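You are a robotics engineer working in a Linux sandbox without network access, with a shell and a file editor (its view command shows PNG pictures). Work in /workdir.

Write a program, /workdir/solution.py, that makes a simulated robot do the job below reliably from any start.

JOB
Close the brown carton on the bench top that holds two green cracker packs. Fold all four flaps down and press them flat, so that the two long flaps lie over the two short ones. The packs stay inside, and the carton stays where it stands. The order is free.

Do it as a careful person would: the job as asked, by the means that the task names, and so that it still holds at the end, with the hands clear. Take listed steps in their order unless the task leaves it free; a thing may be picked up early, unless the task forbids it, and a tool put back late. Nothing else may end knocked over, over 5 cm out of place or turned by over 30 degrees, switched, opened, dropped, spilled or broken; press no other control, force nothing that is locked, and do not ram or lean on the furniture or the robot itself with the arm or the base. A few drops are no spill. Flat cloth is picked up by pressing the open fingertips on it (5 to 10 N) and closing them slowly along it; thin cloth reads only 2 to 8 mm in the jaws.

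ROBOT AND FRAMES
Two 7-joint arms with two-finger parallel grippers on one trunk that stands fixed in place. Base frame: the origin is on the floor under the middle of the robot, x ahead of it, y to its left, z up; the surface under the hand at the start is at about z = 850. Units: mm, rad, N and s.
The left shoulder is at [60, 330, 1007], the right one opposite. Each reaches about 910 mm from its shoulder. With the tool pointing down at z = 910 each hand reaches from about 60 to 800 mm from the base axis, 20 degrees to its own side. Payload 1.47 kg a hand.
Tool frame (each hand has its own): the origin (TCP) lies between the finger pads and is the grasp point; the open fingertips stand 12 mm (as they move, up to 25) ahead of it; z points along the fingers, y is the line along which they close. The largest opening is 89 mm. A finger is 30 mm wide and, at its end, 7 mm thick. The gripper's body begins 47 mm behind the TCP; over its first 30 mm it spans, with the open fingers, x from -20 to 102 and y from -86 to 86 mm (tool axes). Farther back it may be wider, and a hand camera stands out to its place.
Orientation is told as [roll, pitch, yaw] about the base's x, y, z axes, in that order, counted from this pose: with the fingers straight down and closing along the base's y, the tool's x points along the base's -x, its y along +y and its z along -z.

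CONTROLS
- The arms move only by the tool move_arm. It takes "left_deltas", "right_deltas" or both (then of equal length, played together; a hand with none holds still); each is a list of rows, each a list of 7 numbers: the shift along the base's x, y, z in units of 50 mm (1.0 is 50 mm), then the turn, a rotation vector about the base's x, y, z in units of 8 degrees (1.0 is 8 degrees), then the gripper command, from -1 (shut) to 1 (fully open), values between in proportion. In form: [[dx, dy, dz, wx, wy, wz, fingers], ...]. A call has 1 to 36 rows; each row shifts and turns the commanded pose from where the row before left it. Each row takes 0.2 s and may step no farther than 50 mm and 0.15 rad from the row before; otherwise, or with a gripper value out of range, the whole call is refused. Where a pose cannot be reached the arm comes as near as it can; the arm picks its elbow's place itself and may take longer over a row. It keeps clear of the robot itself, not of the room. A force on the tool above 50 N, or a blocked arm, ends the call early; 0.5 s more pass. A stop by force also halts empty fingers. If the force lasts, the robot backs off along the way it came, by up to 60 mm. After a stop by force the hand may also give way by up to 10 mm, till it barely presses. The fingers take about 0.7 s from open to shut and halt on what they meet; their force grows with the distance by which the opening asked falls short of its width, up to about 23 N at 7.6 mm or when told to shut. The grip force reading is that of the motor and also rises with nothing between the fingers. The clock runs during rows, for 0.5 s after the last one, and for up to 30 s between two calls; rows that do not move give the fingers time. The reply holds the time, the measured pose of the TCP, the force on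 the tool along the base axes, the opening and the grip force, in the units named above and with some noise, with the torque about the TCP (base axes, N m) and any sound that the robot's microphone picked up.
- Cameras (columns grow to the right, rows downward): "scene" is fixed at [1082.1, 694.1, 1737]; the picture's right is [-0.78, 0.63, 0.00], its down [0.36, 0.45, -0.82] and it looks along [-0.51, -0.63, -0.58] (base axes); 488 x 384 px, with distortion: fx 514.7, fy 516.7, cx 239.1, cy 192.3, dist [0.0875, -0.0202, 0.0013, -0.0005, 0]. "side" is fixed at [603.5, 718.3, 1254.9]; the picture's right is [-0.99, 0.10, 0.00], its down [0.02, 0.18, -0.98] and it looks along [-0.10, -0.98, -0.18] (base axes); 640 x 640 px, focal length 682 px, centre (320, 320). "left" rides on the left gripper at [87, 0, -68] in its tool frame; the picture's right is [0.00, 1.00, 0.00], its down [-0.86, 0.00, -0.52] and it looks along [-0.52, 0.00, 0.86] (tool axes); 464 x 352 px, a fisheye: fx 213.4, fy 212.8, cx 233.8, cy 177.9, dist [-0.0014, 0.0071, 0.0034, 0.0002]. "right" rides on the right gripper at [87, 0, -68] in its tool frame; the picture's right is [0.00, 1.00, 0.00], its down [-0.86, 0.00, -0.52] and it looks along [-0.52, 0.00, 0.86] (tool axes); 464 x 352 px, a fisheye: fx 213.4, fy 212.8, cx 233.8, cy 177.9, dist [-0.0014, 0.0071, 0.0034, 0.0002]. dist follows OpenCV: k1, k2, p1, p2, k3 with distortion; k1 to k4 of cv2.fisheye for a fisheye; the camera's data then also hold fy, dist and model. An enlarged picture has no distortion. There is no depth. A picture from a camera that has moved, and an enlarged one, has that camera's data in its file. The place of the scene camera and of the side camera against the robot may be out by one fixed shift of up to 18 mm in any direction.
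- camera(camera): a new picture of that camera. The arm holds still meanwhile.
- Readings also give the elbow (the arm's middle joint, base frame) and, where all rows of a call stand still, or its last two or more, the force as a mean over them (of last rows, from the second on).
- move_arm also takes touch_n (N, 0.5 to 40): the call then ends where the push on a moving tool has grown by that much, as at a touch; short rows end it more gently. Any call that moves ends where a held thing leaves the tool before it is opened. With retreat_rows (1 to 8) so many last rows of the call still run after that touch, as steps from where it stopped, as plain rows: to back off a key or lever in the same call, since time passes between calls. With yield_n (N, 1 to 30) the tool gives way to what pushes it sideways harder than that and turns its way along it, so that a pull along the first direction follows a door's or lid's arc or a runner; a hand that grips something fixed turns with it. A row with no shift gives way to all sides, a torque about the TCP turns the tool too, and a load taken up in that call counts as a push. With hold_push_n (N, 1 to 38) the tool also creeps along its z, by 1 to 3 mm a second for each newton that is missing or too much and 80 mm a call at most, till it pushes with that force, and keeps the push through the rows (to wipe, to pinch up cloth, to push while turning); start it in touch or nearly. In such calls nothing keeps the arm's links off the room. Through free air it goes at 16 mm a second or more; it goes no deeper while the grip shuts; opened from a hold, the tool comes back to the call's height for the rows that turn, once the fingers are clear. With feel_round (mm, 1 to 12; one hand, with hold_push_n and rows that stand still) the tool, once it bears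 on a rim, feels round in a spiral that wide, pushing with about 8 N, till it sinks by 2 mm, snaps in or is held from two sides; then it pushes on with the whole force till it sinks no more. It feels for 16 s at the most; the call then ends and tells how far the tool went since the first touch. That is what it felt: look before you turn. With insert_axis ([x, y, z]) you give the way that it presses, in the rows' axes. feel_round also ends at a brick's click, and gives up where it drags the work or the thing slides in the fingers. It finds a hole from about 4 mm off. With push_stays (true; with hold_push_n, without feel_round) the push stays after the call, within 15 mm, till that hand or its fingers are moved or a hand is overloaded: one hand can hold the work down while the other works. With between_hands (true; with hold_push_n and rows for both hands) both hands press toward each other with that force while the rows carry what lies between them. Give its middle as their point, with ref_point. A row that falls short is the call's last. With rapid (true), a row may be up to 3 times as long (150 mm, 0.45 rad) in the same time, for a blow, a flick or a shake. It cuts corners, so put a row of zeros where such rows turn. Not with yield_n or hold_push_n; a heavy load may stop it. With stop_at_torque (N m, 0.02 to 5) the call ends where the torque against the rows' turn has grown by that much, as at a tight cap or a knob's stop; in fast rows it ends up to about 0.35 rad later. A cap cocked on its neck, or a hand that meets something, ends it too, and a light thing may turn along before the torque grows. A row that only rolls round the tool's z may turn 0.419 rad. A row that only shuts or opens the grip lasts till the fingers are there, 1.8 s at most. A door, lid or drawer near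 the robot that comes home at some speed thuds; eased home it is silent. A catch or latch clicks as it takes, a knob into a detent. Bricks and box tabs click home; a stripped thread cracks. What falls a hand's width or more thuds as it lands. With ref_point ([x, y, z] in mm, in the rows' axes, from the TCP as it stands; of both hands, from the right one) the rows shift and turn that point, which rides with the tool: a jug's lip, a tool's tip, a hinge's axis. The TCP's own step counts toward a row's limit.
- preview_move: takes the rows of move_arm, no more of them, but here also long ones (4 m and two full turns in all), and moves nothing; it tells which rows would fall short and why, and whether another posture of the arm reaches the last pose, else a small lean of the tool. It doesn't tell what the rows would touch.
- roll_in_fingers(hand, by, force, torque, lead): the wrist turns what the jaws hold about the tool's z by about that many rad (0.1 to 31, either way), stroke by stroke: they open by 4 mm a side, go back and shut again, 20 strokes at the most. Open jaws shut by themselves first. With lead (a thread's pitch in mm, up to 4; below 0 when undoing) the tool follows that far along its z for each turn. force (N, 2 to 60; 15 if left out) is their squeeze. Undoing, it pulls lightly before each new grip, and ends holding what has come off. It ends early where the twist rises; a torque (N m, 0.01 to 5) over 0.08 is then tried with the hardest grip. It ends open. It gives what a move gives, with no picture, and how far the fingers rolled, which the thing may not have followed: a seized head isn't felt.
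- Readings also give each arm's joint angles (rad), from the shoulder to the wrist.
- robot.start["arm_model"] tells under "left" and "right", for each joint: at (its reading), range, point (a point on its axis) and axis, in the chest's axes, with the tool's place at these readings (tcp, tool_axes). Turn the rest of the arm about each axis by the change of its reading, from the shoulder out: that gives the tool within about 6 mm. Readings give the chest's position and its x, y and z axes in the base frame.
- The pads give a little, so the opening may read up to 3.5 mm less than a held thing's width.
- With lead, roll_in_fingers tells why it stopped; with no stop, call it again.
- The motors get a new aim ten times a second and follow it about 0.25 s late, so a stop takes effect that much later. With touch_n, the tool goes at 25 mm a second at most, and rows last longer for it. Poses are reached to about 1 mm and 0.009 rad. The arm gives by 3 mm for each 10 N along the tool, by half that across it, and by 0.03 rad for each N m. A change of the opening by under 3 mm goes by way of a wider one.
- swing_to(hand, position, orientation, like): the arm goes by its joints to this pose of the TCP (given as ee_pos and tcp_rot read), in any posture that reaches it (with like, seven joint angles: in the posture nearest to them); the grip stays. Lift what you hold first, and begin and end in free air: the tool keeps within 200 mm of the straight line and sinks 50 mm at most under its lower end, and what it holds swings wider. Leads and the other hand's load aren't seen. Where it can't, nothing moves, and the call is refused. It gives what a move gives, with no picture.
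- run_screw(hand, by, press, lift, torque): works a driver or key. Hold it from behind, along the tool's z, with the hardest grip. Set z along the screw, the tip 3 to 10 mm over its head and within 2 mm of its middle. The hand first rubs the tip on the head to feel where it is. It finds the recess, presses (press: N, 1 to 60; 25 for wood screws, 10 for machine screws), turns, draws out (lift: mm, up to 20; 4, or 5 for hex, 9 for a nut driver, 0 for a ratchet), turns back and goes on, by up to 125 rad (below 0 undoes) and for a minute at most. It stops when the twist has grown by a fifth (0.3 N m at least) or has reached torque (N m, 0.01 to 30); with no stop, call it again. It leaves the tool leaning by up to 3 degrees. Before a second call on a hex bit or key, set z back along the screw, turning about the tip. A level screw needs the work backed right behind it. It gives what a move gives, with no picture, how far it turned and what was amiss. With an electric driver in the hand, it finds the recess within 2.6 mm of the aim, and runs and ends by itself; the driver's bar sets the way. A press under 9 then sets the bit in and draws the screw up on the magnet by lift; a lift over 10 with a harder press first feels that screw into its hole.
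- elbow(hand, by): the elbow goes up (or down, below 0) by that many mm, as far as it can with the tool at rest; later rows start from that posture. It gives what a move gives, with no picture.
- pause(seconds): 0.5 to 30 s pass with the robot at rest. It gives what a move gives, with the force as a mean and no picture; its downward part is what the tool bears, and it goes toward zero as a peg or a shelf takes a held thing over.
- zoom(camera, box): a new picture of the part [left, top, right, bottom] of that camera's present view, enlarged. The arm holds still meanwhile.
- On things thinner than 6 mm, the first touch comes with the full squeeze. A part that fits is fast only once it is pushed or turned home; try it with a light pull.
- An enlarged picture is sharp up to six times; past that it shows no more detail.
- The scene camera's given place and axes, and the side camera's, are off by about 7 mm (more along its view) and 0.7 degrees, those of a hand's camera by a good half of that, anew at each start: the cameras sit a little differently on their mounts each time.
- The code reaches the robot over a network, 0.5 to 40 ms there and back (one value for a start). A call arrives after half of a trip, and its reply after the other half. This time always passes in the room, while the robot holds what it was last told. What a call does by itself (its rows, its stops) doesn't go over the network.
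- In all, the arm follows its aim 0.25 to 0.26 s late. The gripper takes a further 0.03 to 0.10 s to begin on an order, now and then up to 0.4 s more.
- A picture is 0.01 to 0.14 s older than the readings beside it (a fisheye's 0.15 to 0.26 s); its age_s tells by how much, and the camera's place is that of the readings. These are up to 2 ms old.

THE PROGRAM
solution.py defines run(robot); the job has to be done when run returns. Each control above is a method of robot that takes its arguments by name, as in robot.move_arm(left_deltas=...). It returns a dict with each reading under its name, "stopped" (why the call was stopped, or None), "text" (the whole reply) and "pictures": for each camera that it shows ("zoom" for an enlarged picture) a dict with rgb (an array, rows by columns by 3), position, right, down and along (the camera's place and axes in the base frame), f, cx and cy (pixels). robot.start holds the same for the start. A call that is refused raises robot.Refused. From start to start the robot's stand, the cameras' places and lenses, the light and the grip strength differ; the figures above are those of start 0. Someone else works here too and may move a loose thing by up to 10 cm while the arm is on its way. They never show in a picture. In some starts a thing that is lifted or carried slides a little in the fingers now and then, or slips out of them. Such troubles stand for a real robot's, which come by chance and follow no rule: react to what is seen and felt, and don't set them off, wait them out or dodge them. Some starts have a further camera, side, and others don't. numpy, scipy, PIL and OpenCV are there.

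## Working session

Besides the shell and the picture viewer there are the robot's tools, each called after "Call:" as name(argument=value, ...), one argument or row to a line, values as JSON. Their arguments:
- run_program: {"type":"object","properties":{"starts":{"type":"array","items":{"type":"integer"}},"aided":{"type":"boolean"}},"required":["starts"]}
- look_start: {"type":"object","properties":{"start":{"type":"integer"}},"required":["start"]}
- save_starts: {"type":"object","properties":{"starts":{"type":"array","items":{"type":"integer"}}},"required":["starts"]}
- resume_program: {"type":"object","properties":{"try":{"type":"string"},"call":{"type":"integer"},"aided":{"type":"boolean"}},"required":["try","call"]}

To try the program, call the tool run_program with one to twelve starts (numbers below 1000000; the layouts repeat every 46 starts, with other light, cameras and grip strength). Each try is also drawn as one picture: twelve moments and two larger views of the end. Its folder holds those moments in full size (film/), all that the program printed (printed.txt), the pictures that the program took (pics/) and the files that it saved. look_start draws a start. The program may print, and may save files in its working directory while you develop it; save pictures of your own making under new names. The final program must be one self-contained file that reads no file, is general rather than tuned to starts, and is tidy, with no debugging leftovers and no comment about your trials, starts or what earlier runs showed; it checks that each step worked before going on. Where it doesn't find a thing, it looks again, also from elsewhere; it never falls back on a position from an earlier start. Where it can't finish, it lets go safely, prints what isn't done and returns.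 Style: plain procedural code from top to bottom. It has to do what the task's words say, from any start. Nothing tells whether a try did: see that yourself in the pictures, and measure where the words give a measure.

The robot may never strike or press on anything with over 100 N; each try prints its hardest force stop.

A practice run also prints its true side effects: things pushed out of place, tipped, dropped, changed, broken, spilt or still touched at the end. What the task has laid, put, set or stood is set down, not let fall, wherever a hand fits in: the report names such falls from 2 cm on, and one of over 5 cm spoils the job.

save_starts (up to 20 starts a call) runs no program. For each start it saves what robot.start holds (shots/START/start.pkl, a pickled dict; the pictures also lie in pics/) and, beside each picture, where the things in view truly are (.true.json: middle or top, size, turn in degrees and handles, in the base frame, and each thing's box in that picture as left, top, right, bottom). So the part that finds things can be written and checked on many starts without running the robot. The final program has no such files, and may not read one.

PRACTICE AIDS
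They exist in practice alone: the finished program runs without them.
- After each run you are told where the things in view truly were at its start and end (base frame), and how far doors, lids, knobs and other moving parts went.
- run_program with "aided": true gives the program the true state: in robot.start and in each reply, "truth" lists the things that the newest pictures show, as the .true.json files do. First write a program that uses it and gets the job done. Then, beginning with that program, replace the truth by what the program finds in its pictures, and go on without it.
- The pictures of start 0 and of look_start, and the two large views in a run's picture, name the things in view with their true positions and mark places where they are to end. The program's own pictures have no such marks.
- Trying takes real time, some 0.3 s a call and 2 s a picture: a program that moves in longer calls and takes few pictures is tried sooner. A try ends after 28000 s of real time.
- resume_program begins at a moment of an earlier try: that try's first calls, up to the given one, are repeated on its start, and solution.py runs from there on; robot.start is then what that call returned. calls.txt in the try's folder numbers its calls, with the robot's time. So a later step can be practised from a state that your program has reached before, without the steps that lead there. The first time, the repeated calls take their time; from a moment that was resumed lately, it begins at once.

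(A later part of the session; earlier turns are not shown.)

Call:
run_program(
  starts=[0],
  aided=true,
)

```text
start 0: the program ran to its end; ended at 135 s after 81 calls; force stops 0; side effects: none; picture: runs/006_start0/film.png
truly, at the start (base frame, mm): spare carton left flap middle [769.0, 76.0, 983.0], turned to 7.0 degrees (shut -90.0, open 60.0); spare carton right flap middle [530.0, -162.0, 983.0], turned to 5.0 degrees (shut -90.0, open 60.0); spare carton front flap middle [538.0, 67.0, 977.0], turned to 35.2 degrees (shut -90.0, open 60.0); spare carton back flap middle [738.0, -133.0, 988.0], turned to 4.0 degrees (shut -90.0, open 60.0)
truly, at the end (base frame, mm): spare carton left flap middle [721.0, 28.0, 922.0], turned to -90.0 degrees (shut -90.0, open 60.0); spare carton right flap middle [578.0, -115.0, 922.0], turned to -90.0 degrees (shut -90.0, open 60.0); spare carton front flap middle [606.0, 0.0, 927.0], turned to -90.0 degrees (shut -90.0, open 60.0); spare carton back flap middle [693.0, -87.0, 927.0], turned to -90.0 degrees (shut -90.0, open 60.0); cookie pack middle [394.0, -581.0, 1092.0], turned -138.0 degrees
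truly, parts that move: spare carton left flap turns from -90 (shut) to 60 (open) degrees: 7 at the start, -90 to 7 on the way, -90 at the end; spare carton right flap turns from -90 (shut) to 60 (open) degrees: 5 at the start, -90 to 5 on the way, -90 at the end; spare carton front flap turns from -90 (shut) to 60 (open) degrees: 35.2 at the start, -90 to 35.9 on the way, -90 at the end; spare carton back flap turns from -90 (shut) to 60 (open) degrees: 4 at the start, -90 to 4.1 on the way, -90 at the end
, 0.004] 2.2s true [649.5 -44.5] [-90.0, -90.0, 35.6, 4.1] err [-3.1 -0.1  0.1 -3.2 -6.1  2.8  1.6  0.8  1.1 -1.9]
  move left True 71.4 F0 [0.4, 0.3, -0.6] tip [ 341.  188. 1214.] lean 0 elbow [  18.  376. 1296.] j7 -2.103 
  move right True 74.1 F0 [0.8, -0.5, 0.6] tip [ 734. -207. 1100.] lean 21 elbow [ 258. -282. 1221.] j7 -2.395 
look 75.1 True [0.004, 0.016, 0.006] 1.8s true [649.5 -44.5] [-90.0, -90.0, 35.6, 4.1] err [-0.3  1.  -0.  -3.6 -5.6  2.3  2.6 -1.1 -2.  -2.8]
  move right True 80.8 F0 [-0.2, 0.2, -0.3] tip [ 747. -197. 1015.] lean 17 elbow [ 268. -262. 1205.] j7 -2.412 
look 81.9 True [0.003, 0.009, 0.0] 2.0s true [649.5 -44.5] [-90.0, -90.0, 35.6, 4.1] err [-0.1  0.5  0.1 -3.7 -4.8  1.6  1.7 -1.6 -2.1 -2.9]
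  move right False 92.4 F0 [-0.2, 0.3, 0.0] tip [678. -76. 928.] lean 1 elbow [ 265. -201. 1178.] j7 -2.142 stopped in row 17 (right hand): the force on the tool changed by as much as was asked; the
  move right True 97.3 F0 [-2.7, -1.2, 8.9] tip [ 661.  -96. 1087.] lean 11 elbow [ 228. -238. 1233.] j7 -2.152 
look 98.3 True [0.017, 0.01, 0.025] 2.4s true [649.5 -44. ] [-90.0, -90.0, 35.9, -90.0] err [ 1.8 -1.3  0.3 -4.  -4.5  1.6  2.  -0.9 -0.7  0.5]
  move right True 102.9 F0 [-0.4, -0.6, 0.6] tip [ 477.  111. 1096.] lean 5 elbow [ 160. -183. 1245.] j7 -1.655 
look 103.9 True [0.006, 0.012, 0.014] 1.7s true [649.5 -44. ] [-90.0, -90.0, 35.9, -90.0] err [ 0.9  0.2  0.2 -4.  -4.4  1.6  1.1 -0.1  1.   2. ]
  move right True 110.4 F0 [0.5, 1.5, -0.6] tip [484. 119. 994.] lean 0 elbow [ 166. -164. 1229.] j7 -1.682 
look 111.4 True [None, 0.001, 0.015] 1.6s true [649.5 -44. ] [-90.0, -90.0, 35.9, -90.0] err [ 0.8  0.6  0.  -4.  -4.4  1.6 -0.2 -0.1 -0.4  2. ]
  move right False 123.8 F0 [-0.1, -0.3, -1.0] tip [619. -11. 928.] lean 0 elbow [ 231. -182. 1204.] j7 -1.993 stopped in row 17 (right hand): the force on the tool changed by as much as was asked; the
  move right True 128.4 F0 [-2.5, -1.9, 8.6] tip [ 605.  -25. 1089.] lean 8 elbow [ 208. -221. 1241.] j7 -1.972 
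look 129.5 True [0.017, 0.007, 0.024] 2.2s true [649.5 -43.5] [-90.0, -90.0, -90.0, -90.0] err [ 1.5 -1.2  0.3 -4.1 -4.3  1.6  0.5  0.7  0.8  3. ]
  move right True 134.1 F0 [0.7, -1.5, -0.2] tip [ 340. -190. 1215.] lean 0 elbow [  37. -401. 1295.] j7 -2.002 
look 135.1 True [0.009, 0.004, 0.024, 0.005] 2.1s true [649.5 -43.5] [-90.0, -90.0, -90.0, -90.0] err [ 0.  -0.9  0.3 -4.1 -4.3  1.6  0.9  1.3  2.5  3.7]
The carton is closed, with the long flaps flat over the short ones.
```

```bash
cd /workdir; head -24 runs/006_start0/printed.txt | cut -c1-190
```

```text
  move left True 4.6 F0 [0.4, 0.2, -0.2] tip [ 341.  191. 1215.] lean 0 elbow [  11.  363. 1299.] j7 -2.154 
  move right True 7.3 F0 [0.1, -0.3, 0.1] tip [ 497. -193. 1096.] lean 0 elbow [  98. -328. 1300.] j7 -2.028 
look 8.3 True [0.001, 0.003, 0.0] 2.2s true [648.5 -44. ] [7.0, 5.0, 35.2, 4.0] err [-4.7  0.9 -0.4 -5.2 -9.8  7.1  1.3  0.4 -2.8 -0.9]
  move right True 15.3 F0 [-1.0, -0.2, 0.2] tip [ 499. -186. 1016.] lean 0 elbow [  97. -327. 1303.] j7 -2.016 
look 16.4 True [0.001, 0.006, 0.0] 2.3s true [648.5 -44. ] [7.0, 5.0, 35.2, 4.0] err [ -5.4   1.8  -0.3  -6.  -10.3   7.6   1.   -0.2  -2.8  -1.8]
  move right False 26.9 F0 [0.2, -0.6, 0.4] tip [586. -98. 923.] lean 0 elbow [ 189. -239. 1260.] j7 -2.047 stopped in row 17 (right hand): the force on the tool changed by as much as was as
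  move right True 31.9 F0 [-3.4, -1.3, 7.1] tip [ 586.  -98. 1093.] lean 0 elbow [ 204. -243. 1249.] j7 -2.023 
look 32.9 True [0.001, 0.004, 0.009] 3.1s true [648.5 -44. ] [7.0, -90.0, 35.4, 4.0] err [-0.7  0.8 -0.1 -5.5 -9.3  5.4  0.6 -2.7 -3.  -1.1]
  move right True 38.4 F0 [0.7, -0.8, -0.1] tip [ 340. -191. 1214.] lean 0 elbow [  28. -392. 1300.] j7 -2.051 
  move left True 41.2 F0 [0.3, -0.2, -0.1] tip [ 768.  142. 1096.] lean 30 elbow [ 264.  283. 1217.] j7 -2.311 
look 42.3 True [0.0, 0.005, 0.007] 2.0s true [648.5 -44. ] [7.0, -90.0, 35.4, 4.0] err [ 0.2 -0.6 -0.1 -2.8 -7.6  3.5 -0.5 -1.9 -1.5 -1.4]
  move left True 48.4 F0 [0.6, -0.2, -0.4] tip [ 777.  135. 1014.] lean 24 elbow [ 283.  274. 1197.] j7 -2.297 
look 49.4 True [0.004, 0.005, None] 2.4s true [648.5 -44. ] [7.0, -90.0, 35.4, 4.0] err [-0.2 -0.2 -0.  -2.4 -7.3  3.4 -0.2 -1.9 -1.1 -1.1]
  move left False 60.4 F0 [-0.2, 0.2, -0.7] tip [711.  17. 924.] lean 12 elbow [ 274.  213. 1175.] j7 -2.032 stopped in row 17 (left hand): the force on the tool changed by as much as was as
  move left True 65.2 F0 [-2.8, 1.3, 7.1] tip [ 687.   38. 1088.] lean 20 elbow [ 235.  245. 1234.] j7 -2.044 
look 66.2 True [0.009, 0.012, 0.004] 2.2s true [649.5 -44.5] [-90.0, -90.0, 35.6, 4.1] err [-3.1 -0.1  0.1 -3.2 -6.1  2.8  1.6  0.8  1.1 -1.9]
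  move left True 71.4 F0 [0.4, 0.3, -0.6] tip [ 341.  188. 1214.] lean 0 elbow [  18.  376. 1296.] j7 -2.103 
  move right True 74.1 F0 [0.8, -0.5, 0.6] tip [ 734. -207. 1100.] lean 21 elbow [ 258. -282. 1221.] j7 -2.395 
look 75.1 True [0.004, 0.016, 0.006] 1.8s true [649.5 -44.5] [-90.0, -90.0, 35.6, 4.1] err [-0.3  1.  -0.  -3.6 -5.6  2.3  2.6 -1.1 -2.  -2.8]
  move right True 80.8 F0 [-0.2, 0.2, -0.3] tip [ 747. -197. 1015.] lean 17 elbow [ 268. -262. 1205.] j7 -2.412 
look 81.9 True [0.003, 0.009, 0.0] 2.0s true [649.5 -44.5] [-90.0, -90.0, 35.6, 4.1] err [-0.1  0.5  0.1 -3.7 -4.8  1.6  1.7 -1.6 -2.1 -2.9]
  move right False 92.4 F0 [-0.2, 0.3, 0.0] tip [678. -76. 928.] lean 1 elbow [ 265. -201. 1178.] j7 -2.142 stopped in row 17 (right hand): the force on the tool changed by as much as was as
  move right True 97.3 F0 [-2.7, -1.2, 8.9] tip [ 661.  -96. 1087.] lean 11 elbow [ 228. -238. 1233.] j7 -2.152 
look 98.3 True [0.017, 0.01, 0.025] 2.4s true [649.5 -44. ] [-90.0, -90.0, 35.9, -90.0] err [ 1.8 -1.3  0.3 -4.  -4.5  1.6  2.  -0.9 -0.7  0.5]
```

View /workdir/runs/006_start0/film.png

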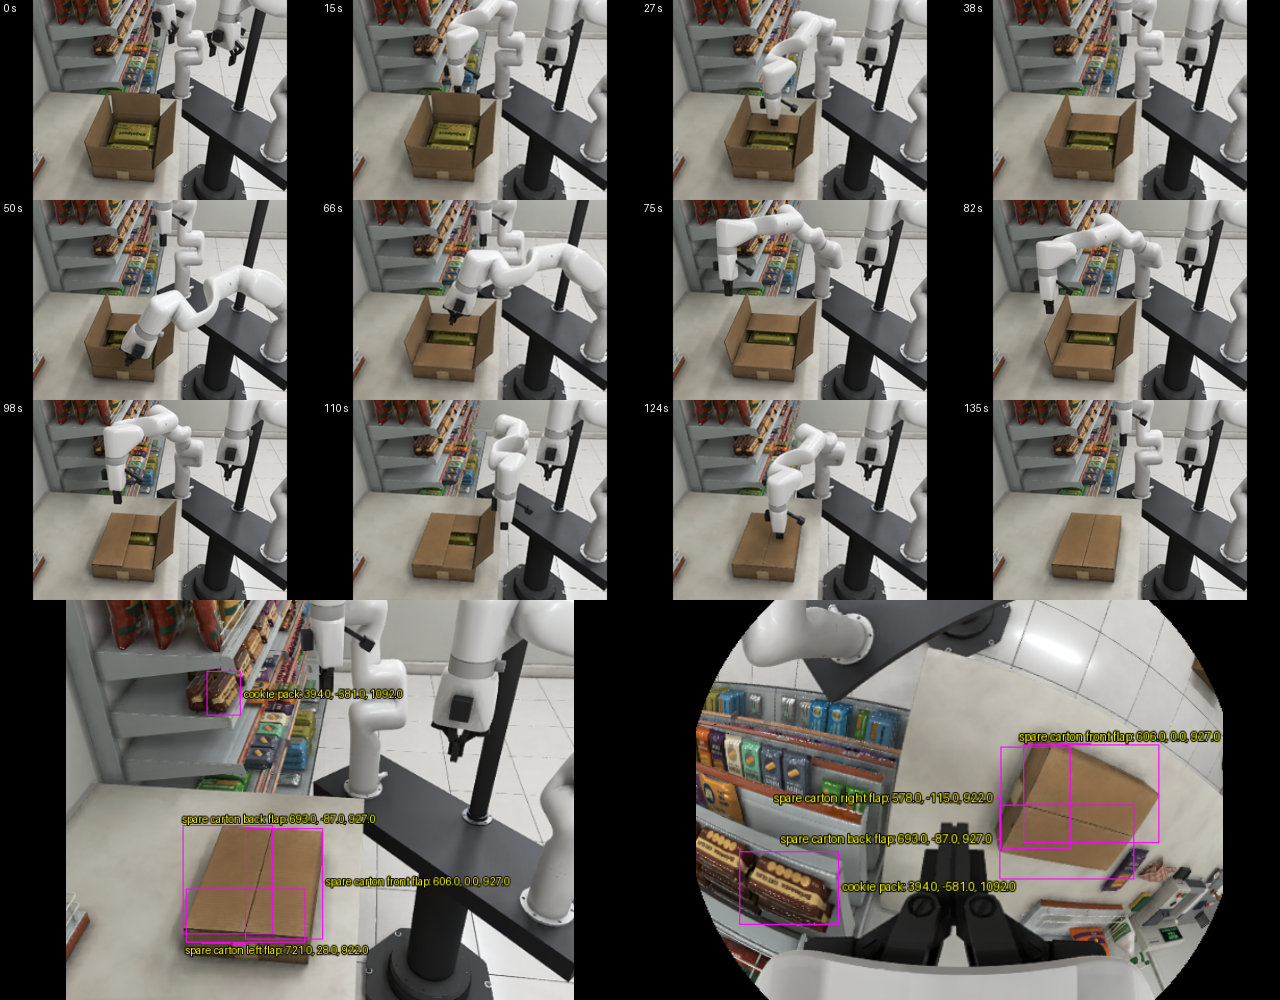

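Call:
run_program(
  starts=[2,3,4,5,6,7,8,9,10,11,12,13],
  aided=true,
)

```text
start 2: the program ran to its end; ended at 142 s after 81 calls; force stops 0; side effects: none; picture: runs/007_start2/film.png
truly, at the start (base frame, mm): spare carton left flap middle [733.0, 111.0, 983.0], turned to 7.0 degrees (shut -90.0, open 60.0); spare carton right flap middle [495.0, -127.0, 983.0], turned to 5.0 degrees (shut -90.0, open 60.0); spare carton front flap middle [502.0, 102.0, 977.0], turned to 35.2 degrees (shut -90.0, open 60.0); spare carton back flap middle [703.0, -98.0, 988.0], turned to 4.0 degrees (shut -90.0, open 60.0)
truly, at the end (base frame, mm): spare carton left flap middle [685.0, 63.0, 922.0], turned to -90.0 degrees (shut -90.0, open 60.0); spare carton right flap middle [543.0, -80.0, 922.0], turned to -90.0 degrees (shut -90.0, open 60.0); spare carton front flap middle [570.0, 35.0, 927.0], turned to -90.0 degrees (shut -90.0, open 60.0); spare carton back flap middle [657.0, -52.0, 927.0], turned to -90.0 degrees (shut -90.0, open 60.0); cookie pack middle [358.0, -546.0, 1092.0], turned -138.0 degrees; crisp bag middle [357.0, -592.0, 1351.0], turned -120.0 degrees; cookie pack middle [402.0, -590.0, 1092.0], turned -134.0 degrees; cracker pack middle [566.0, -56.0, 881.0], turned -45.0 degrees
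truly, parts that move: spare carton left flap turns from -90 (shut) to 60 (open) degrees: 7 at the start, -90 to 7 on the way, -90 at the end; spare carton right flap turns from -90 (shut) to 60 (open) degrees: 5 at the start, -90 to 5 on the way, -90 at the end; spare carton front flap turns from -90 (shut) to 60 (open) degrees: 35.2 at the start, -90 to 35.9 on the way, -90 at the end; spare carton back flap turns from -90 (shut) to 60 (open) degrees: 4 at the start, -90 to 4.1 on the way, -90 at the end
1, 0.012, 0.01] 2.1s true [613.5  -8.5] [-90.0, -90.0, 35.6, 4.1] err [-1.8 -0.9  0.2 -2.6 -4.1  2.7  0.3 -0.4  1.8 -0.7]
  move left True 76.4 F0 [-0.7, -0.2, 0.2] tip [ 342.  190. 1218.] lean 1 elbow [ 134.  467. 1259.] j7 -1.611 
  move right True 79.7 F0 [0.4, -0.1, -0.7] tip [ 704. -160. 1097.] lean 17 elbow [ 241. -280. 1240.] j7 -2.238 
look 80.7 True [0.004, 0.012, None] 1.7s true [613.5  -8.5] [-90.0, -90.0, 35.6, 4.1] err [ 0.8  0.5 -0.1 -2.9 -3.6  1.9  1.2 -1.   0.1 -2.2]
  move right True 87.2 F0 [0.1, 0.6, -0.2] tip [ 719. -153. 1017.] lean 12 elbow [ 265. -268. 1215.] j7 -2.204 
look 88.3 True [0.004, 0.008, None] 2.1s true [613.5  -8.5] [-90.0, -90.0, 35.6, 4.1] err [ 0.7  0.6 -0.  -3.1 -2.9  1.7  0.6 -0.1  0.4 -2.4]
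  move right False 99.0 F0 [0.5, 0.4, -0.5] tip [647. -40. 928.] lean 0 elbow [ 258. -214. 1198.] j7 -1.97 stopped in row 17 (right hand): the force on the tool changed by as much as was asked; the
  move right True 103.8 F0 [-1.6, 0.4, 6.7] tip [ 630.  -56. 1089.] lean 9 elbow [ 218. -245. 1244.] j7 -1.977 
look 104.9 True [0.02, 0.01, 0.01] 2.0s true [613.5  -8.5] [-90.0, -90.0, 35.9, -90.0] err [ 2.4 -1.2  0.3 -3.3 -2.6  1.6  0.4  0.2  4.4 -0.1]
  move right True 109.0 F0 [-0.1, -0.2, 0.1] tip [ 446.  140. 1095.] lean 5 elbow [ 165. -189. 1247.] j7 -1.499 
look 110.1 True [0.008, 0.01, 0.063] 1.7s true [613.5  -8.5] [-90.0, -90.0, 35.9, -90.0] err [ 1.7 -0.4  0.3 -3.4 -2.5  1.6  0.4  0.6  1.5  1.8]
  move right True 116.7 F0 [-0.4, -0.1, -1.0] tip [451. 155. 997.] lean 0 elbow [ 177. -169. 1228.] j7 -1.501 
look 117.8 True [None, 0.0, 0.051] 1.5s true [613.5  -8.5] [-90.0, -90.0, 35.9, -90.0] err [ 2.1  0.   0.2 -3.3 -2.4  1.5  0.3  0.2 -0.1  2. ]
  move right False 130.2 F0 [0.5, -0.1, 0.4] tip [584.  25. 928.] lean 0 elbow [ 223. -202. 1221.] j7 -1.82 stopped in row 17 (right hand): the force on the tool changed by as much as was asked; the
  move right True 135.2 F0 [-2.3, -1.3, 8.2] tip [ 570.   11. 1090.] lean 7 elbow [ 199. -227. 1248.] j7 -1.808 
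look 136.2 True [0.011, 0.003, 0.016] 1.6s true [614.   -8.5] [-90.0, -90.0, -90.0, -90.0] err [ 1.8 -1.1  0.3 -3.4 -2.4  1.6  0.6  0.6  2.   2.2]
  move right True 140.3 F0 [0.8, -0.1, 0.5] tip [ 342. -189. 1214.] lean 0 elbow [  19. -377. 1298.] j7 -2.101 
look 141.3 True [0.007, 0.011, 0.018, 0.011] 3.1s true [614.   -8.5] [-90.0, -90.0, -90.0, -90.0] err [ 0.6 -0.7  0.3 -3.5 -2.4  1.6  1.   1.   3.   3.1]
The carton is closed, with the long flaps flat over the short ones.

start 3: the program ran to its end; ended at 62 s after 62 calls; force stops 0; side effects: none; picture: runs/007_start3/film.png
truly, at the start (base frame, mm): spare carton left flap middle [769.0, 76.0, 983.0], turned to 7.0 degrees (shut -90.0, open 60.0); spare carton right flap middle [530.0, -162.0, 983.0], turned to 5.0 degrees (shut -90.0, open 60.0); spare carton front flap middle [538.0, 67.0, 977.0], turned to 35.2 degrees (shut -90.0, open 60.0); spare carton back flap middle [738.0, -133.0, 988.0], turned to 4.0 degrees (shut -90.0, open 60.0); cookie pack middle [394.0, -581.0, 1092.0], turned -138.0 degrees; cracker pack middle [601.0, -92.0, 881.0], turned -45.0 degrees
truly, at the end (base frame, mm): spare carton left flap middle [769.0, 76.0, 983.0], turned to 7.0 degrees (shut -90.0, open 60.0); spare carton right flap middle [578.0, -115.0, 922.0], turned to -90.0 degrees (shut -90.0, open 60.0); spare carton front flap middle [538.0, 67.0, 976.0], turned to 35.4 degrees (shut -90.0, open 60.0); spare carton back flap middle [738.0, -133.0, 988.0], turned to 4.0 degrees (shut -90.0, open 60.0); cookie pack middle [394.0, -581.0, 1092.0], turned -138.0 degrees
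truly, parts that move: spare carton left flap turns from -90 (shut) to 60 (open) degrees: 7 at the start, 7 to 7 on the way, 7 at the end; spare carton right flap turns from -90 (shut) to 60 (open) degrees: 5 at the start, -90 to 5 on the way, -90 at the end; spare carton front flap turns from -90 (shut) to 60 (open) degrees: 35.2 at the start, 35.2 to 35.4 on the way, 35.4 at the end; spare carton back flap turns from -90 (shut) to 60 (open) degrees: 4 at the start, 4 to 4 on the way, 4 at the end
  move left True 9.9 F0 [0.0, 0.2, -0.3] tip [ 339.  190. 1215.] lean 0 elbow [  94.   98. 1189.] j7 3.061 
  move right True 12.0 F0 [-0.3, 0.0, -0.4] tip [ 497. -187. 1099.] lean 0 elbow [ 103. -328. 1300.] j7 -2.004 
look 13.0 True [0.0, 0.003, 0.002] 3.8s true [648.5 -44. ] [7.0, 5.0, 35.2, 4.0] err [-3.   1.7 -0.   0.6 -5.   7.5  0.8 -0.3  0.6 -2. ]
  move right True 20.9 F0 [-0.7, -0.5, -0.8] tip [ 499. -190. 1019.] lean 0 elbow [  93. -332. 1304.] j7 -2.007 
look 22.0 True [0.0, 0.008, 0.0] 1.9s true [648.5 -44. ] [7.0, 5.0, 35.2, 4.0] err [-3.8  2.4 -0.  -0.2 -5.5  9.1  0.6  0.5  0.7 -2.7]
  move right False 32.4 F0 [0.1, -0.7, 0.2] tip [588. -98. 923.] lean 0 elbow [ 183. -219. 1258.] j7 -2.121 stopped in row 17 (right hand): the force on the tool changed by as much as was asked; the
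  move right True 37.3 F0 [-3.6, -0.9, 7.3] tip [ 587.  -98. 1096.] lean 0 elbow [ 205. -231. 1247.] j7 -2.072 
look 38.3 True [0.001, 0.004, 0.002] 1.9s true [648.5 -44. ] [7.0, -90.0, 35.4, 4.0] err [-1.2  1.2 -0.  -0.8 -5.2  8.3  0.5 -2.5  0.1 -1.5]
  move right True 42.7 F0 [0.0, -0.3, 0.2] tip [ 340. -189. 1216.] lean 0 elbow [  43. -408. 1293.] j7 -1.969 
look 43.8 True [0.001, 0.005, 0.002, 0.006] 1.9s true [648.5 -44. ] [7.0, -90.0, 35.4, 4.0] err [-2.   0.9  0.  -0.8 -4.9  8.2  0.2 -1.7 -0.  -2. ]
The first short flap is not done yet: it is out of reach.
look 47.1 True [0.001, 0.005, 0.002, 0.006] 2.4s true [648.5 -44. ] [7.0, -90.0, 35.4, 4.0] err [-2.   0.8  0.1 -0.7 -4.8  8.1  0.2 -1.7 -0.  -1.9]
The first short flap is not done yet: it is out of reach.
look 51.0 True [0.001, 0.005, 0.002, 0.006] 2.3s true [648.5 -44. ] [7.0, -90.0, 35.4, 4.0] err [-1.9  0.7  0.1 -0.8 -4.7  8.2  0.2 -1.7  0.  -1.8]
The first short flap is not done yet: it is out of reach.
look 54.7 True [0.001, 0.005, 0.002, 0.006] 1.9s true [648.5 -44. ] [7.0, -90.0, 35.4, 4.0] err [-2.   0.5  0.1 -0.8 -4.6  8.2  0.1 -1.7  0.  -1.8]
The first short flap is not done yet: it is out of reach.
look 58.1 True [0.001, 0.006, 0.002, 0.006] 2.6s true [648.5 -44. ] [7.0, -90.0, 35.4, 4.0] err [-1.9  0.4  0.1 -0.9 -4.6  8.3  0.2 -1.8  0.  -1.8]
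The first short flap is not done yet: it is out of reach.
look 62.0 True [0.001, 0.005, 0.002, 0.006] 2.2s true [648.5 -44. ] [7.0, -90.0, 35.4, 4.0] err [-1.9  0.4  0.1 -0.9 -4.5  8.3  0.2 -1.7  0.  -1.7]
The first short flap is not done yet: it is out of reach.
Not done: the first short flap and those after it are not flat, as it is out of reach.

start 4: the program ran to its end; ended at 63 s after 63 calls; force stops 0; side effects: none; picture: runs/007_start4/film.png
truly, at the start (base frame, mm): spare carton left flap middle [769.0, 146.0, 983.0], turned to 7.0 degrees (shut -90.0, open 60.0); spare carton right flap middle [530.0, -92.0, 983.0], turned to 5.0 degrees (shut -90.0, open 60.0); spare carton front flap middle [538.0, 138.0, 977.0], turned to 35.2 degrees (shut -90.0, open 60.0); spare carton back flap middle [738.0, -63.0, 988.0], turned to 4.0 degrees (shut -90.0, open 60.0); cookie pack middle [394.0, -510.0, 1092.0], turned -138.0 degrees; cracker pack middle [601.0, -21.0, 881.0], turned -45.0 degrees; crisp bag middle [393.0, -556.0, 1351.0], turned -120.0 degrees; cookie pack middle [437.0, -555.0, 1092.0], turned -134.0 degrees
truly, at the end (base frame, mm): spare carton left flap middle [769.0, 147.0, 983.0], turned to 7.0 degrees (shut -90.0, open 60.0); spare carton right flap middle [578.0, -45.0, 922.0], turned to -90.0 degrees (shut -90.0, open 60.0); spare carton front flap middle [538.0, 138.0, 976.0], turned to 35.4 degrees (shut -90.0, open 60.0); spare carton back flap middle [738.0, -63.0, 988.0], turned to 4.0 degrees (shut -90.0, open 60.0); cookie pack middle [394.0, -510.0, 1092.0], turned -138.0 degrees; crisp bag middle [393.0, -556.0, 1351.0], turned -120.0 degrees; cookie pack middle [437.0, -555.0, 1092.0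], turned -134.0 degrees
truly, parts that move: spare carton left flap turns from -90 (shut) to 60 (open) degrees: 7 at the start, 7 to 7 on the way, 7 at the end; spare carton right flap turns from -90 (shut) to 60 (open) degrees: 5 at the start, -90 to 5 on the way, -90 at the end; spare carton front flap turns from -90 (shut) to 60 (open) degrees: 35.2 at the start, 35.2 to 35.4 on the way, 35.4 at the end; spare carton back flap turns from -90 (shut) to 60 (open) degrees: 4 at the start, 4 to 4 on the way, 4 at the end
  move left True 11.3 F0 [-0.5, -0.1, 0.2] tip [ 339.  189. 1215.] lean 0 elbow [  95.   97. 1189.] j7 3.058 
  move right True 13.9 F0 [0.8, -0.8, -0.5] tip [ 506. -118. 1087.] lean 0 elbow [ 122. -295. 1296.] j7 -1.937 
look 15.0 True [0.002, 0.006, 0.003] 3.2s true [648.5  26.5] [7.0, 5.0, 35.2, 4.0] err [-1.6  2.7 -0.5 -1.5 -6.  -2.9  1.1  2.  -0.1 -2.1]
  move right True 23.0 F0 [0.2, 0.1, 0.1] tip [ 503. -115. 1009.] lean 0 elbow [ 118. -296. 1298.] j7 -1.908 
look 24.0 True [0.002, 0.008, 0.003] 1.7s true [648.5  26.5] [7.0, 5.0, 35.2, 4.0] err [-1.7  2.6 -0.2 -1.6 -6.  -3.   1.   0.7 -0.  -2.4]
  move right False 33.6 F0 [0.1, 0.0, -0.2] tip [589. -26. 923.] lean 0 elbow [ 206. -206. 1239.] j7 -1.951 stopped in row 17 (right hand): the force on the tool changed by as much as was asked; the
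  move right True 39.0 F0 [-3.0, -2.4, 7.9] tip [ 576.  -13. 1082.] lean 13 elbow [ 190. -198. 1239.] j7 -1.806 
look 40.0 True [0.003, 0.005, 0.011] 2.3s true [648.5  26.5] [7.0, -90.0, 35.4, 4.0] err [ 1.4  1.3 -0.3 -2.3 -5.7 -2.6  0.4 -1.4 -0.2 -1.4]
  move right True 45.1 F0 [0.0, -1.1, -0.5] tip [ 341. -189. 1214.] lean 0 elbow [  38. -404. 1294.] j7 -1.99 
look 46.1 True [0.001, 0.005, 0.004, 0.009] 2.0s true [648.5  26.5] [7.0, -90.0, 35.4, 4.0] err [ 0.3  0.2  0.1 -2.2 -5.6 -3.   0.2 -1.8 -0.2 -1.8]
The first short flap is not done yet: it is out of reach.
look 49.5 True [0.001, 0.005, 0.007, 0.006] 2.1s true [648.5  26.5] [7.0, -90.0, 35.4, 4.0] err [ 0.3  0.2  0.1 -2.1 -5.4 -3.3  0.1 -1.8 -0.3 -1.7]
The first short flap is not done yet: it is out of reach.
look 52.9 True [0.001, 0.005, 0.007, 0.003] 2.4s true [648.5  26.5] [7.0, -90.0, 35.4, 4.0] err [ 0.3  0.2  0.1 -2.1 -5.3 -3.4  0.2 -1.8 -0.2 -1.6]
The first short flap is not done yet: it is out of reach.
look 56.7 True [0.001, 0.005, 0.007, 0.003] 1.7s true [648.5  26.5] [7.0, -90.0, 35.4, 4.0] err [ 0.3  0.1  0.1 -2.1 -5.3 -3.4  0.1 -1.8 -0.3 -1.6]
The first short flap is not done yet: it is out of reach.
look 59.7 True [0.001, 0.005, 0.007, 0.003] 1.9s true [648.5  26.5] [7.0, -90.0, 35.4, 4.0] err [ 0.4  0.1  0.2 -2.1 -5.2 -3.5  0.3 -1.8 -0.3 -1.4]
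The first short flap is not done yet: it is out of reach.
look 63.0 True [0.001, 0.005, 0.007, 0.003] 1.9s true [648.5  26.5] [7.0, -90.0, 35.4, 4.0] err [ 0.4  0.   0.2 -2.1 -5.2 -3.5  0.2 -1.9 -0.3 -1.4]
The first short flap is not done yet: it is out of reach.
Not done: the first short flap and those after it are not flat, as it is out of reach.

start 5: the program ran to its end; ended at 138 s after 81 calls; force stops 0; side effects: none; picture: runs/007_start5/film.png
truly, at the start (base frame, mm): spare carton left flap middle [733.0, 111.0, 983.0], turned to 7.0 degrees (shut -90.0, open 60.0); spare carton right flap middle [495.0, -127.0, 983.0], turned to 5.0 degrees (shut -90.0, open 60.0); spare carton front flap middle [502.0, 102.0, 977.0], turned to 35.2 degrees (shut -90.0, open 60.0); spare carton back flap middle [703.0, -98.0, 988.0], turned to 4.0 degrees (shut -90.0, open 60.0); cookie pack middle [358.0, -546.0, 1092.0], turned -138.0 degrees; crisp bag middle [357.0, -592.0, 1351.0], turned -120.0 degrees; cracker pack middle [566.0, -56.0, 881.0], turned -45.0 degrees; spare carton middle [613.0, -9.0, 886.0], turned -135.0 degrees; cookie pack middle [402.0, -590.0, 1092.0], turned -134.0 degrees; cracker pack middle [665.0, 43.0, 881.0], turned -45.0 degrees
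truly, at the end (base frame, mm): spare carton left flap middle [685.0, 63.0, 922.0], turned to -90.0 degrees (shut -90.0, open 60.0); spare carton right flap middle [543.0, -80.0, 922.0], turned to -90.0 degrees (shut -90.0, open 60.0); spare carton front flap middle [570.0, 35.0, 927.0], turned to -90.0 degrees (shut -90.0, open 60.0); spare carton back flap middle [657.0, -52.0, 927.0], turned to -90.0 degrees (shut -90.0, open 60.0); cookie pack middle [358.0, -546.0, 1092.0], turned -138.0 degrees; crisp bag middle [357.0, -592.0, 1351.0], turned -120.0 degrees; cookie pack middle [402.0, -590.0, 1092.0], turned -134.0 degrees; cracker pack middle [566.0, -56.0, 881.0], turned -45.0 degrees
truly, parts that move: spare carton left flap turns from -90 (shut) to 60 (open) degrees: 7 at the start, -90 to 7 on the way, -90 at the end; spare carton right flap turns from -90 (shut) to 60 (open) degrees: 5 at the start, -90 to 5 on the way, -90 at the end; spare carton front flap turns from -90 (shut) to 60 (open) degrees: 35.2 at the start, -90 to 35.9 on the way, -90 at the end; spare carton back flap turns from -90 (shut) to 60 (open) degrees: 4 at the start, -90 to 4.1 on the way, -90 at the end
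, 0.013, 0.002] 2.0s true [613.5  -8.5] [-90.0, -90.0, 35.6, 4.1] err [-0.   0.9  0.1 -1.8 -4.5 -0.1  0.6 -0.1  1.2 -1.1]
  move left True 73.9 F0 [-0.3, -0.2, -0.4] tip [ 339.  191. 1216.] lean 0 elbow [  44.  413. 1294.] j7 -1.953 
  move right True 77.2 F0 [-0.1, -0.5, -0.4] tip [ 707. -159. 1094.] lean 17 elbow [ 244. -251. 1227.] j7 -2.347 
look 78.2 True [0.006, 0.016, 0.0] 1.7s true [613.5  -8.5] [-90.0, -90.0, 35.6, 4.1] err [ 1.9  2.7  0.  -2.1 -3.7 -0.7  1.3 -1.2  0.1 -2.5]
  move right True 84.5 F0 [0.8, 0.6, 0.2] tip [ 720. -152. 1015.] lean 12 elbow [ 263. -234. 1203.] j7 -2.33 
look 85.5 True [0.003, 0.01, 0.0] 2.0s true [613.5  -8.5] [-90.0, -90.0, 35.6, 4.1] err [ 1.9  1.9  0.1 -2.3 -3.  -1.2  0.6 -0.9  0.2 -2.6]
  move right False 95.9 F0 [0.4, -1.1, 0.0] tip [648. -38. 928.] lean 0 elbow [ 242. -174. 1181.] j7 -2.124 stopped in row 17 (right hand): the force on the tool changed by as much as was asked; the
  move right True 100.6 F0 [-2.7, -1.0, 8.4] tip [ 630.  -55. 1086.] lean 9 elbow [ 212. -210. 1235.] j7 -2.11 
look 101.6 True [0.011, 0.009, 0.013] 1.8s true [613.5  -8.5] [-90.0, -90.0, 35.9, -90.0] err [ 3.7  0.5  0.3 -2.6 -2.7 -1.2  0.6 -0.2 -0.5  0.2]
  move right True 105.8 F0 [0.6, 0.5, -0.1] tip [ 442.  150. 1093.] lean 5 elbow [ 158. -175. 1247.] j7 -1.529 
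look 106.8 True [0.008, 0.012, 0.009] 1.5s true [613.5  -8.5] [-90.0, -90.0, 35.9, -90.0] err [ 2.9  1.4  0.3 -2.7 -2.7 -0.9 -1.   0.   1.4  0.2]
  move right True 113.3 F0 [0.0, -0.6, 0.5] tip [451. 155. 996.] lean 0 elbow [ 173. -166. 1228.] j7 -1.52 
look 114.3 True [None, 0.0, 0.008] 1.3s true [613.5  -8.5] [-90.0, -90.0, 35.9, -90.0] err [ 3.3  1.9  0.2 -2.7 -2.8 -0.9 -1.7 -0.7 -0.  -0.9]
  move right False 126.2 F0 [-0.4, -0.3, 0.4] tip [586.  26. 928.] lean 0 elbow [ 225. -198. 1217.] j7 -1.829 stopped in row 17 (right hand): the force on the tool changed by as much as was asked; the
  move right True 130.9 F0 [-2.7, -0.6, 7.9] tip [ 573.   13. 1086.] lean 6 elbow [ 202. -225. 1246.] j7 -1.82 
look 132.0 True [0.012, 0.005, 0.019] 2.2s true [613.5  -8.5] [-90.0, -90.0, -90.0, -90.0] err [ 3.6  0.7  0.3 -2.8 -2.8 -0.8 -1.   0.3  0.4  0.9]
  move right True 137.2 F0 [-0.4, 0.0, -0.2] tip [ 341. -189. 1214.] lean 0 elbow [  21. -382. 1294.] j7 -2.087 
look 138.2 True [0.009, 0.007, 0.023, 0.046] 2.5s true [613.5  -8.5] [-90.0, -90.0, -90.0, -90.0] err [ 2.3  1.3  0.2 -2.8 -2.8 -0.8  0.1  1.2  2.6  2.6]
The carton is closed, with the long flaps flat over the short ones.

start 6: the program ran to its end; ended at 139 s after 81 calls; force stops 0; side effects: none; picture: runs/007_start6/film.png
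truly, at the start (base frame, mm): spare carton left flap middle [769.0, 76.0, 983.0], turned to 7.0 degrees (shut -90.0, open 60.0); spare carton right flap middle [530.0, -162.0, 983.0], turned to 5.0 degrees (shut -90.0, open 60.0); spare carton front flap middle [538.0, 67.0, 977.0], turned to 35.2 degrees (shut -90.0, open 60.0); spare carton back flap middle [738.0, -133.0, 988.0], turned to 4.0 degrees (shut -90.0, open 60.0); cookie pack middle [394.0, -581.0, 1092.0], turned -138.0 degrees; cracker pack middle [601.0, -92.0, 881.0], turned -45.0 degrees
truly, at the end (base frame, mm): spare carton left flap middle [721.0, 27.0, 922.0], turned to -90.0 degrees (shut -90.0, open 60.0); spare carton right flap middle [578.0, -115.0, 922.0], turned to -90.0 degrees (shut -90.0, open 60.0); spare carton front flap middle [606.0, -1.0, 927.0], turned to -90.0 degrees (shut -90.0, open 60.0); spare carton back flap middle [693.0, -88.0, 927.0], turned to -90.0 degrees (shut -90.0, open 60.0); cookie pack middle [394.0, -581.0, 1092.0], turned -138.0 degrees
truly, parts that move: spare carton left flap turns from -90 (shut) to 60 (open) degrees: 7 at the start, -90 to 7 on the way, -90 at the end; spare carton right flap turns from -90 (shut) to 60 (open) degrees: 5 at the start, -90 to 5 on the way, -90 at the end; spare carton front flap turns from -90 (shut) to 60 (open) degrees: 35.2 at the start, -90 to 35.9 on the way, -90 at the end; spare carton back flap turns from -90 (shut) to 60 (open) degrees: 4 at the start, -90 to 4.1 on the way, -90 at the end
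8, 0.011, 0.006] 2.5s true [649.5 -44.5] [-90.0, -90.0, 35.6, 4.1] err [-3.9  1.1  0.1 -2.5 -4.   2.   1.   0.4  1.5 -1. ]
  move left True 73.9 F0 [0.0, -0.8, 0.1] tip [ 340.  192. 1216.] lean 1 elbow [  66.  433. 1287.] j7 -1.871 
  move right True 76.8 F0 [-0.3, 0.3, 0.3] tip [ 734. -201. 1093.] lean 21 elbow [ 258. -262. 1218.] j7 -2.45 
look 77.8 True [0.004, 0.014, 0.0] 2.2s true [649.5 -44.5] [-90.0, -90.0, 35.6, 4.1] err [-1.6  1.  -0.  -2.8 -3.6  1.4  1.  -0.7 -2.4 -2.1]
  move right True 84.7 F0 [-0.2, 0.5, -0.9] tip [ 744. -196. 1018.] lean 16 elbow [ 274. -246. 1197.] j7 -2.459 
look 85.7 True [0.003, 0.009, 0.0] 2.3s true [649.5 -44.5] [-90.0, -90.0, 35.6, 4.1] err [-1.4  0.6 -0.  -3.1 -3.1  1.5  0.4 -0.7 -2.5 -2.3]
  move right False 96.5 F0 [-0.3, 0.2, -0.6] tip [679. -79. 928.] lean 1 elbow [ 264. -182. 1168.] j7 -2.21 stopped in row 17 (right hand): the force on the tool changed by as much as was asked; the
  move right True 101.3 F0 [-2.6, 0.1, 7.8] tip [ 659.  -96. 1088.] lean 11 elbow [ 223. -218. 1226.] j7 -2.222 
look 102.3 True [0.016, 0.009, 0.005] 2.0s true [649.5 -44. ] [-90.0, -90.0, 35.9, -90.0] err [-0.2 -0.5  0.2 -3.3 -2.9  1.5  1.1 -0.5  0.1  0. ]
  move right True 106.4 F0 [0.1, -0.1, 0.1] tip [ 475.  112. 1095.] lean 5 elbow [ 146. -168. 1241.] j7 -1.73 
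look 107.4 True [0.008, 0.012, 0.005] 2.2s true [649.5 -44. ] [-90.0, -90.0, 35.9, -90.0] err [-0.5  0.6  0.2 -3.4 -2.8  1.5  1.5  0.3  1.4  0.3]
  move right True 114.3 F0 [-0.1, -0.3, 0.8] tip [483. 122. 995.] lean 0 elbow [ 152. -140. 1220.] j7 -1.758 
look 115.3 True [None, 0.0, 0.005] 1.7s true [649.5 -44. ] [-90.0, -90.0, 35.9, -90.0] err [ 0.4  0.3 -0.  -3.3 -2.7  1.5  0.2 -0.  -0.2 -0.7]
  move right False 127.9 F0 [-0.4, -0.1, 0.2] tip [619. -13. 928.] lean 0 elbow [ 221. -159. 1193.] j7 -2.096 stopped in row 17 (right hand): the force on the tool changed by as much as was asked; the
  move right True 132.6 F0 [-1.5, 0.7, 7.9] tip [ 605.  -27. 1090.] lean 7 elbow [ 200. -194. 1237.] j7 -2.054 
look 133.6 True [0.016, 0.005, 0.022] 2.0s true [649.5 -44.5] [-90.0, -90.0, -90.0, -90.0] err [ 0.1 -0.   0.3 -3.4 -2.7  1.6  0.4  0.4  1.6  1.8]
  move right True 138.0 F0 [-0.1, 0.0, 0.0] tip [ 338. -190. 1215.] lean 0 elbow [  68. -432. 1286.] j7 -1.861 
look 139.0 True [0.008, 0.005, 0.018, 0.01] 2.4s true [649.5 -44.5] [-90.0, -90.0, -90.0, -90.0] err [-1.3  0.8  0.2 -3.4 -2.7  1.6  0.8  0.9  2.6  2.8]
The carton is closed, with the long flaps flat over the short ones.

start 7: the program ran to its end; ended at 60 s after 63 calls; force stops 0; side effects: none; picture: runs/007_start7/film.png
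truly, at the start (base frame, mm): spare carton left flap middle [769.0, 146.0, 983.0], turned to 7.0 degrees (shut -90.0, open 60.0); spare carton right flap middle [530.0, -92.0, 983.0], turned to 5.0 degrees (shut -90.0, open 60.0); spare carton front flap middle [538.0, 137.0, 977.0], turned to 35.2 degrees (shut -90.0, open 60.0); spare carton back flap middle [738.0, -63.0, 988.0], turned to 4.0 degrees (shut -90.0, open 60.0); cookie pack middle [393.0, -510.0, 1092.0], turned -138.0 degrees; crisp bag middle [392.0, -556.0, 1351.0], turned -120.0 degrees
truly, at the end (base frame, mm): spare carton left flap middle [769.0, 146.0, 983.0], turned to 7.0 degrees (shut -90.0, open 60.0); spare carton right flap middle [578.0, -45.0, 922.0], turned to -90.0 degrees (shut -90.0, open 60.0); spare carton front flap middle [538.0, 138.0, 976.0], turned to 35.4 degrees (shut -90.0, open 60.0); spare carton back flap middle [738.0, -63.0, 988.0], turned to 4.0 degrees (shut -90.0, open 60.0); cookie pack middle [393.0, -510.0, 1092.0], turned -138.0 degrees; crisp bag middle [392.0, -556.0, 1351.0], turned -120.0 degrees; cookie pack middle [437.0, -555.0, 1092.0], turned -134.0 degrees
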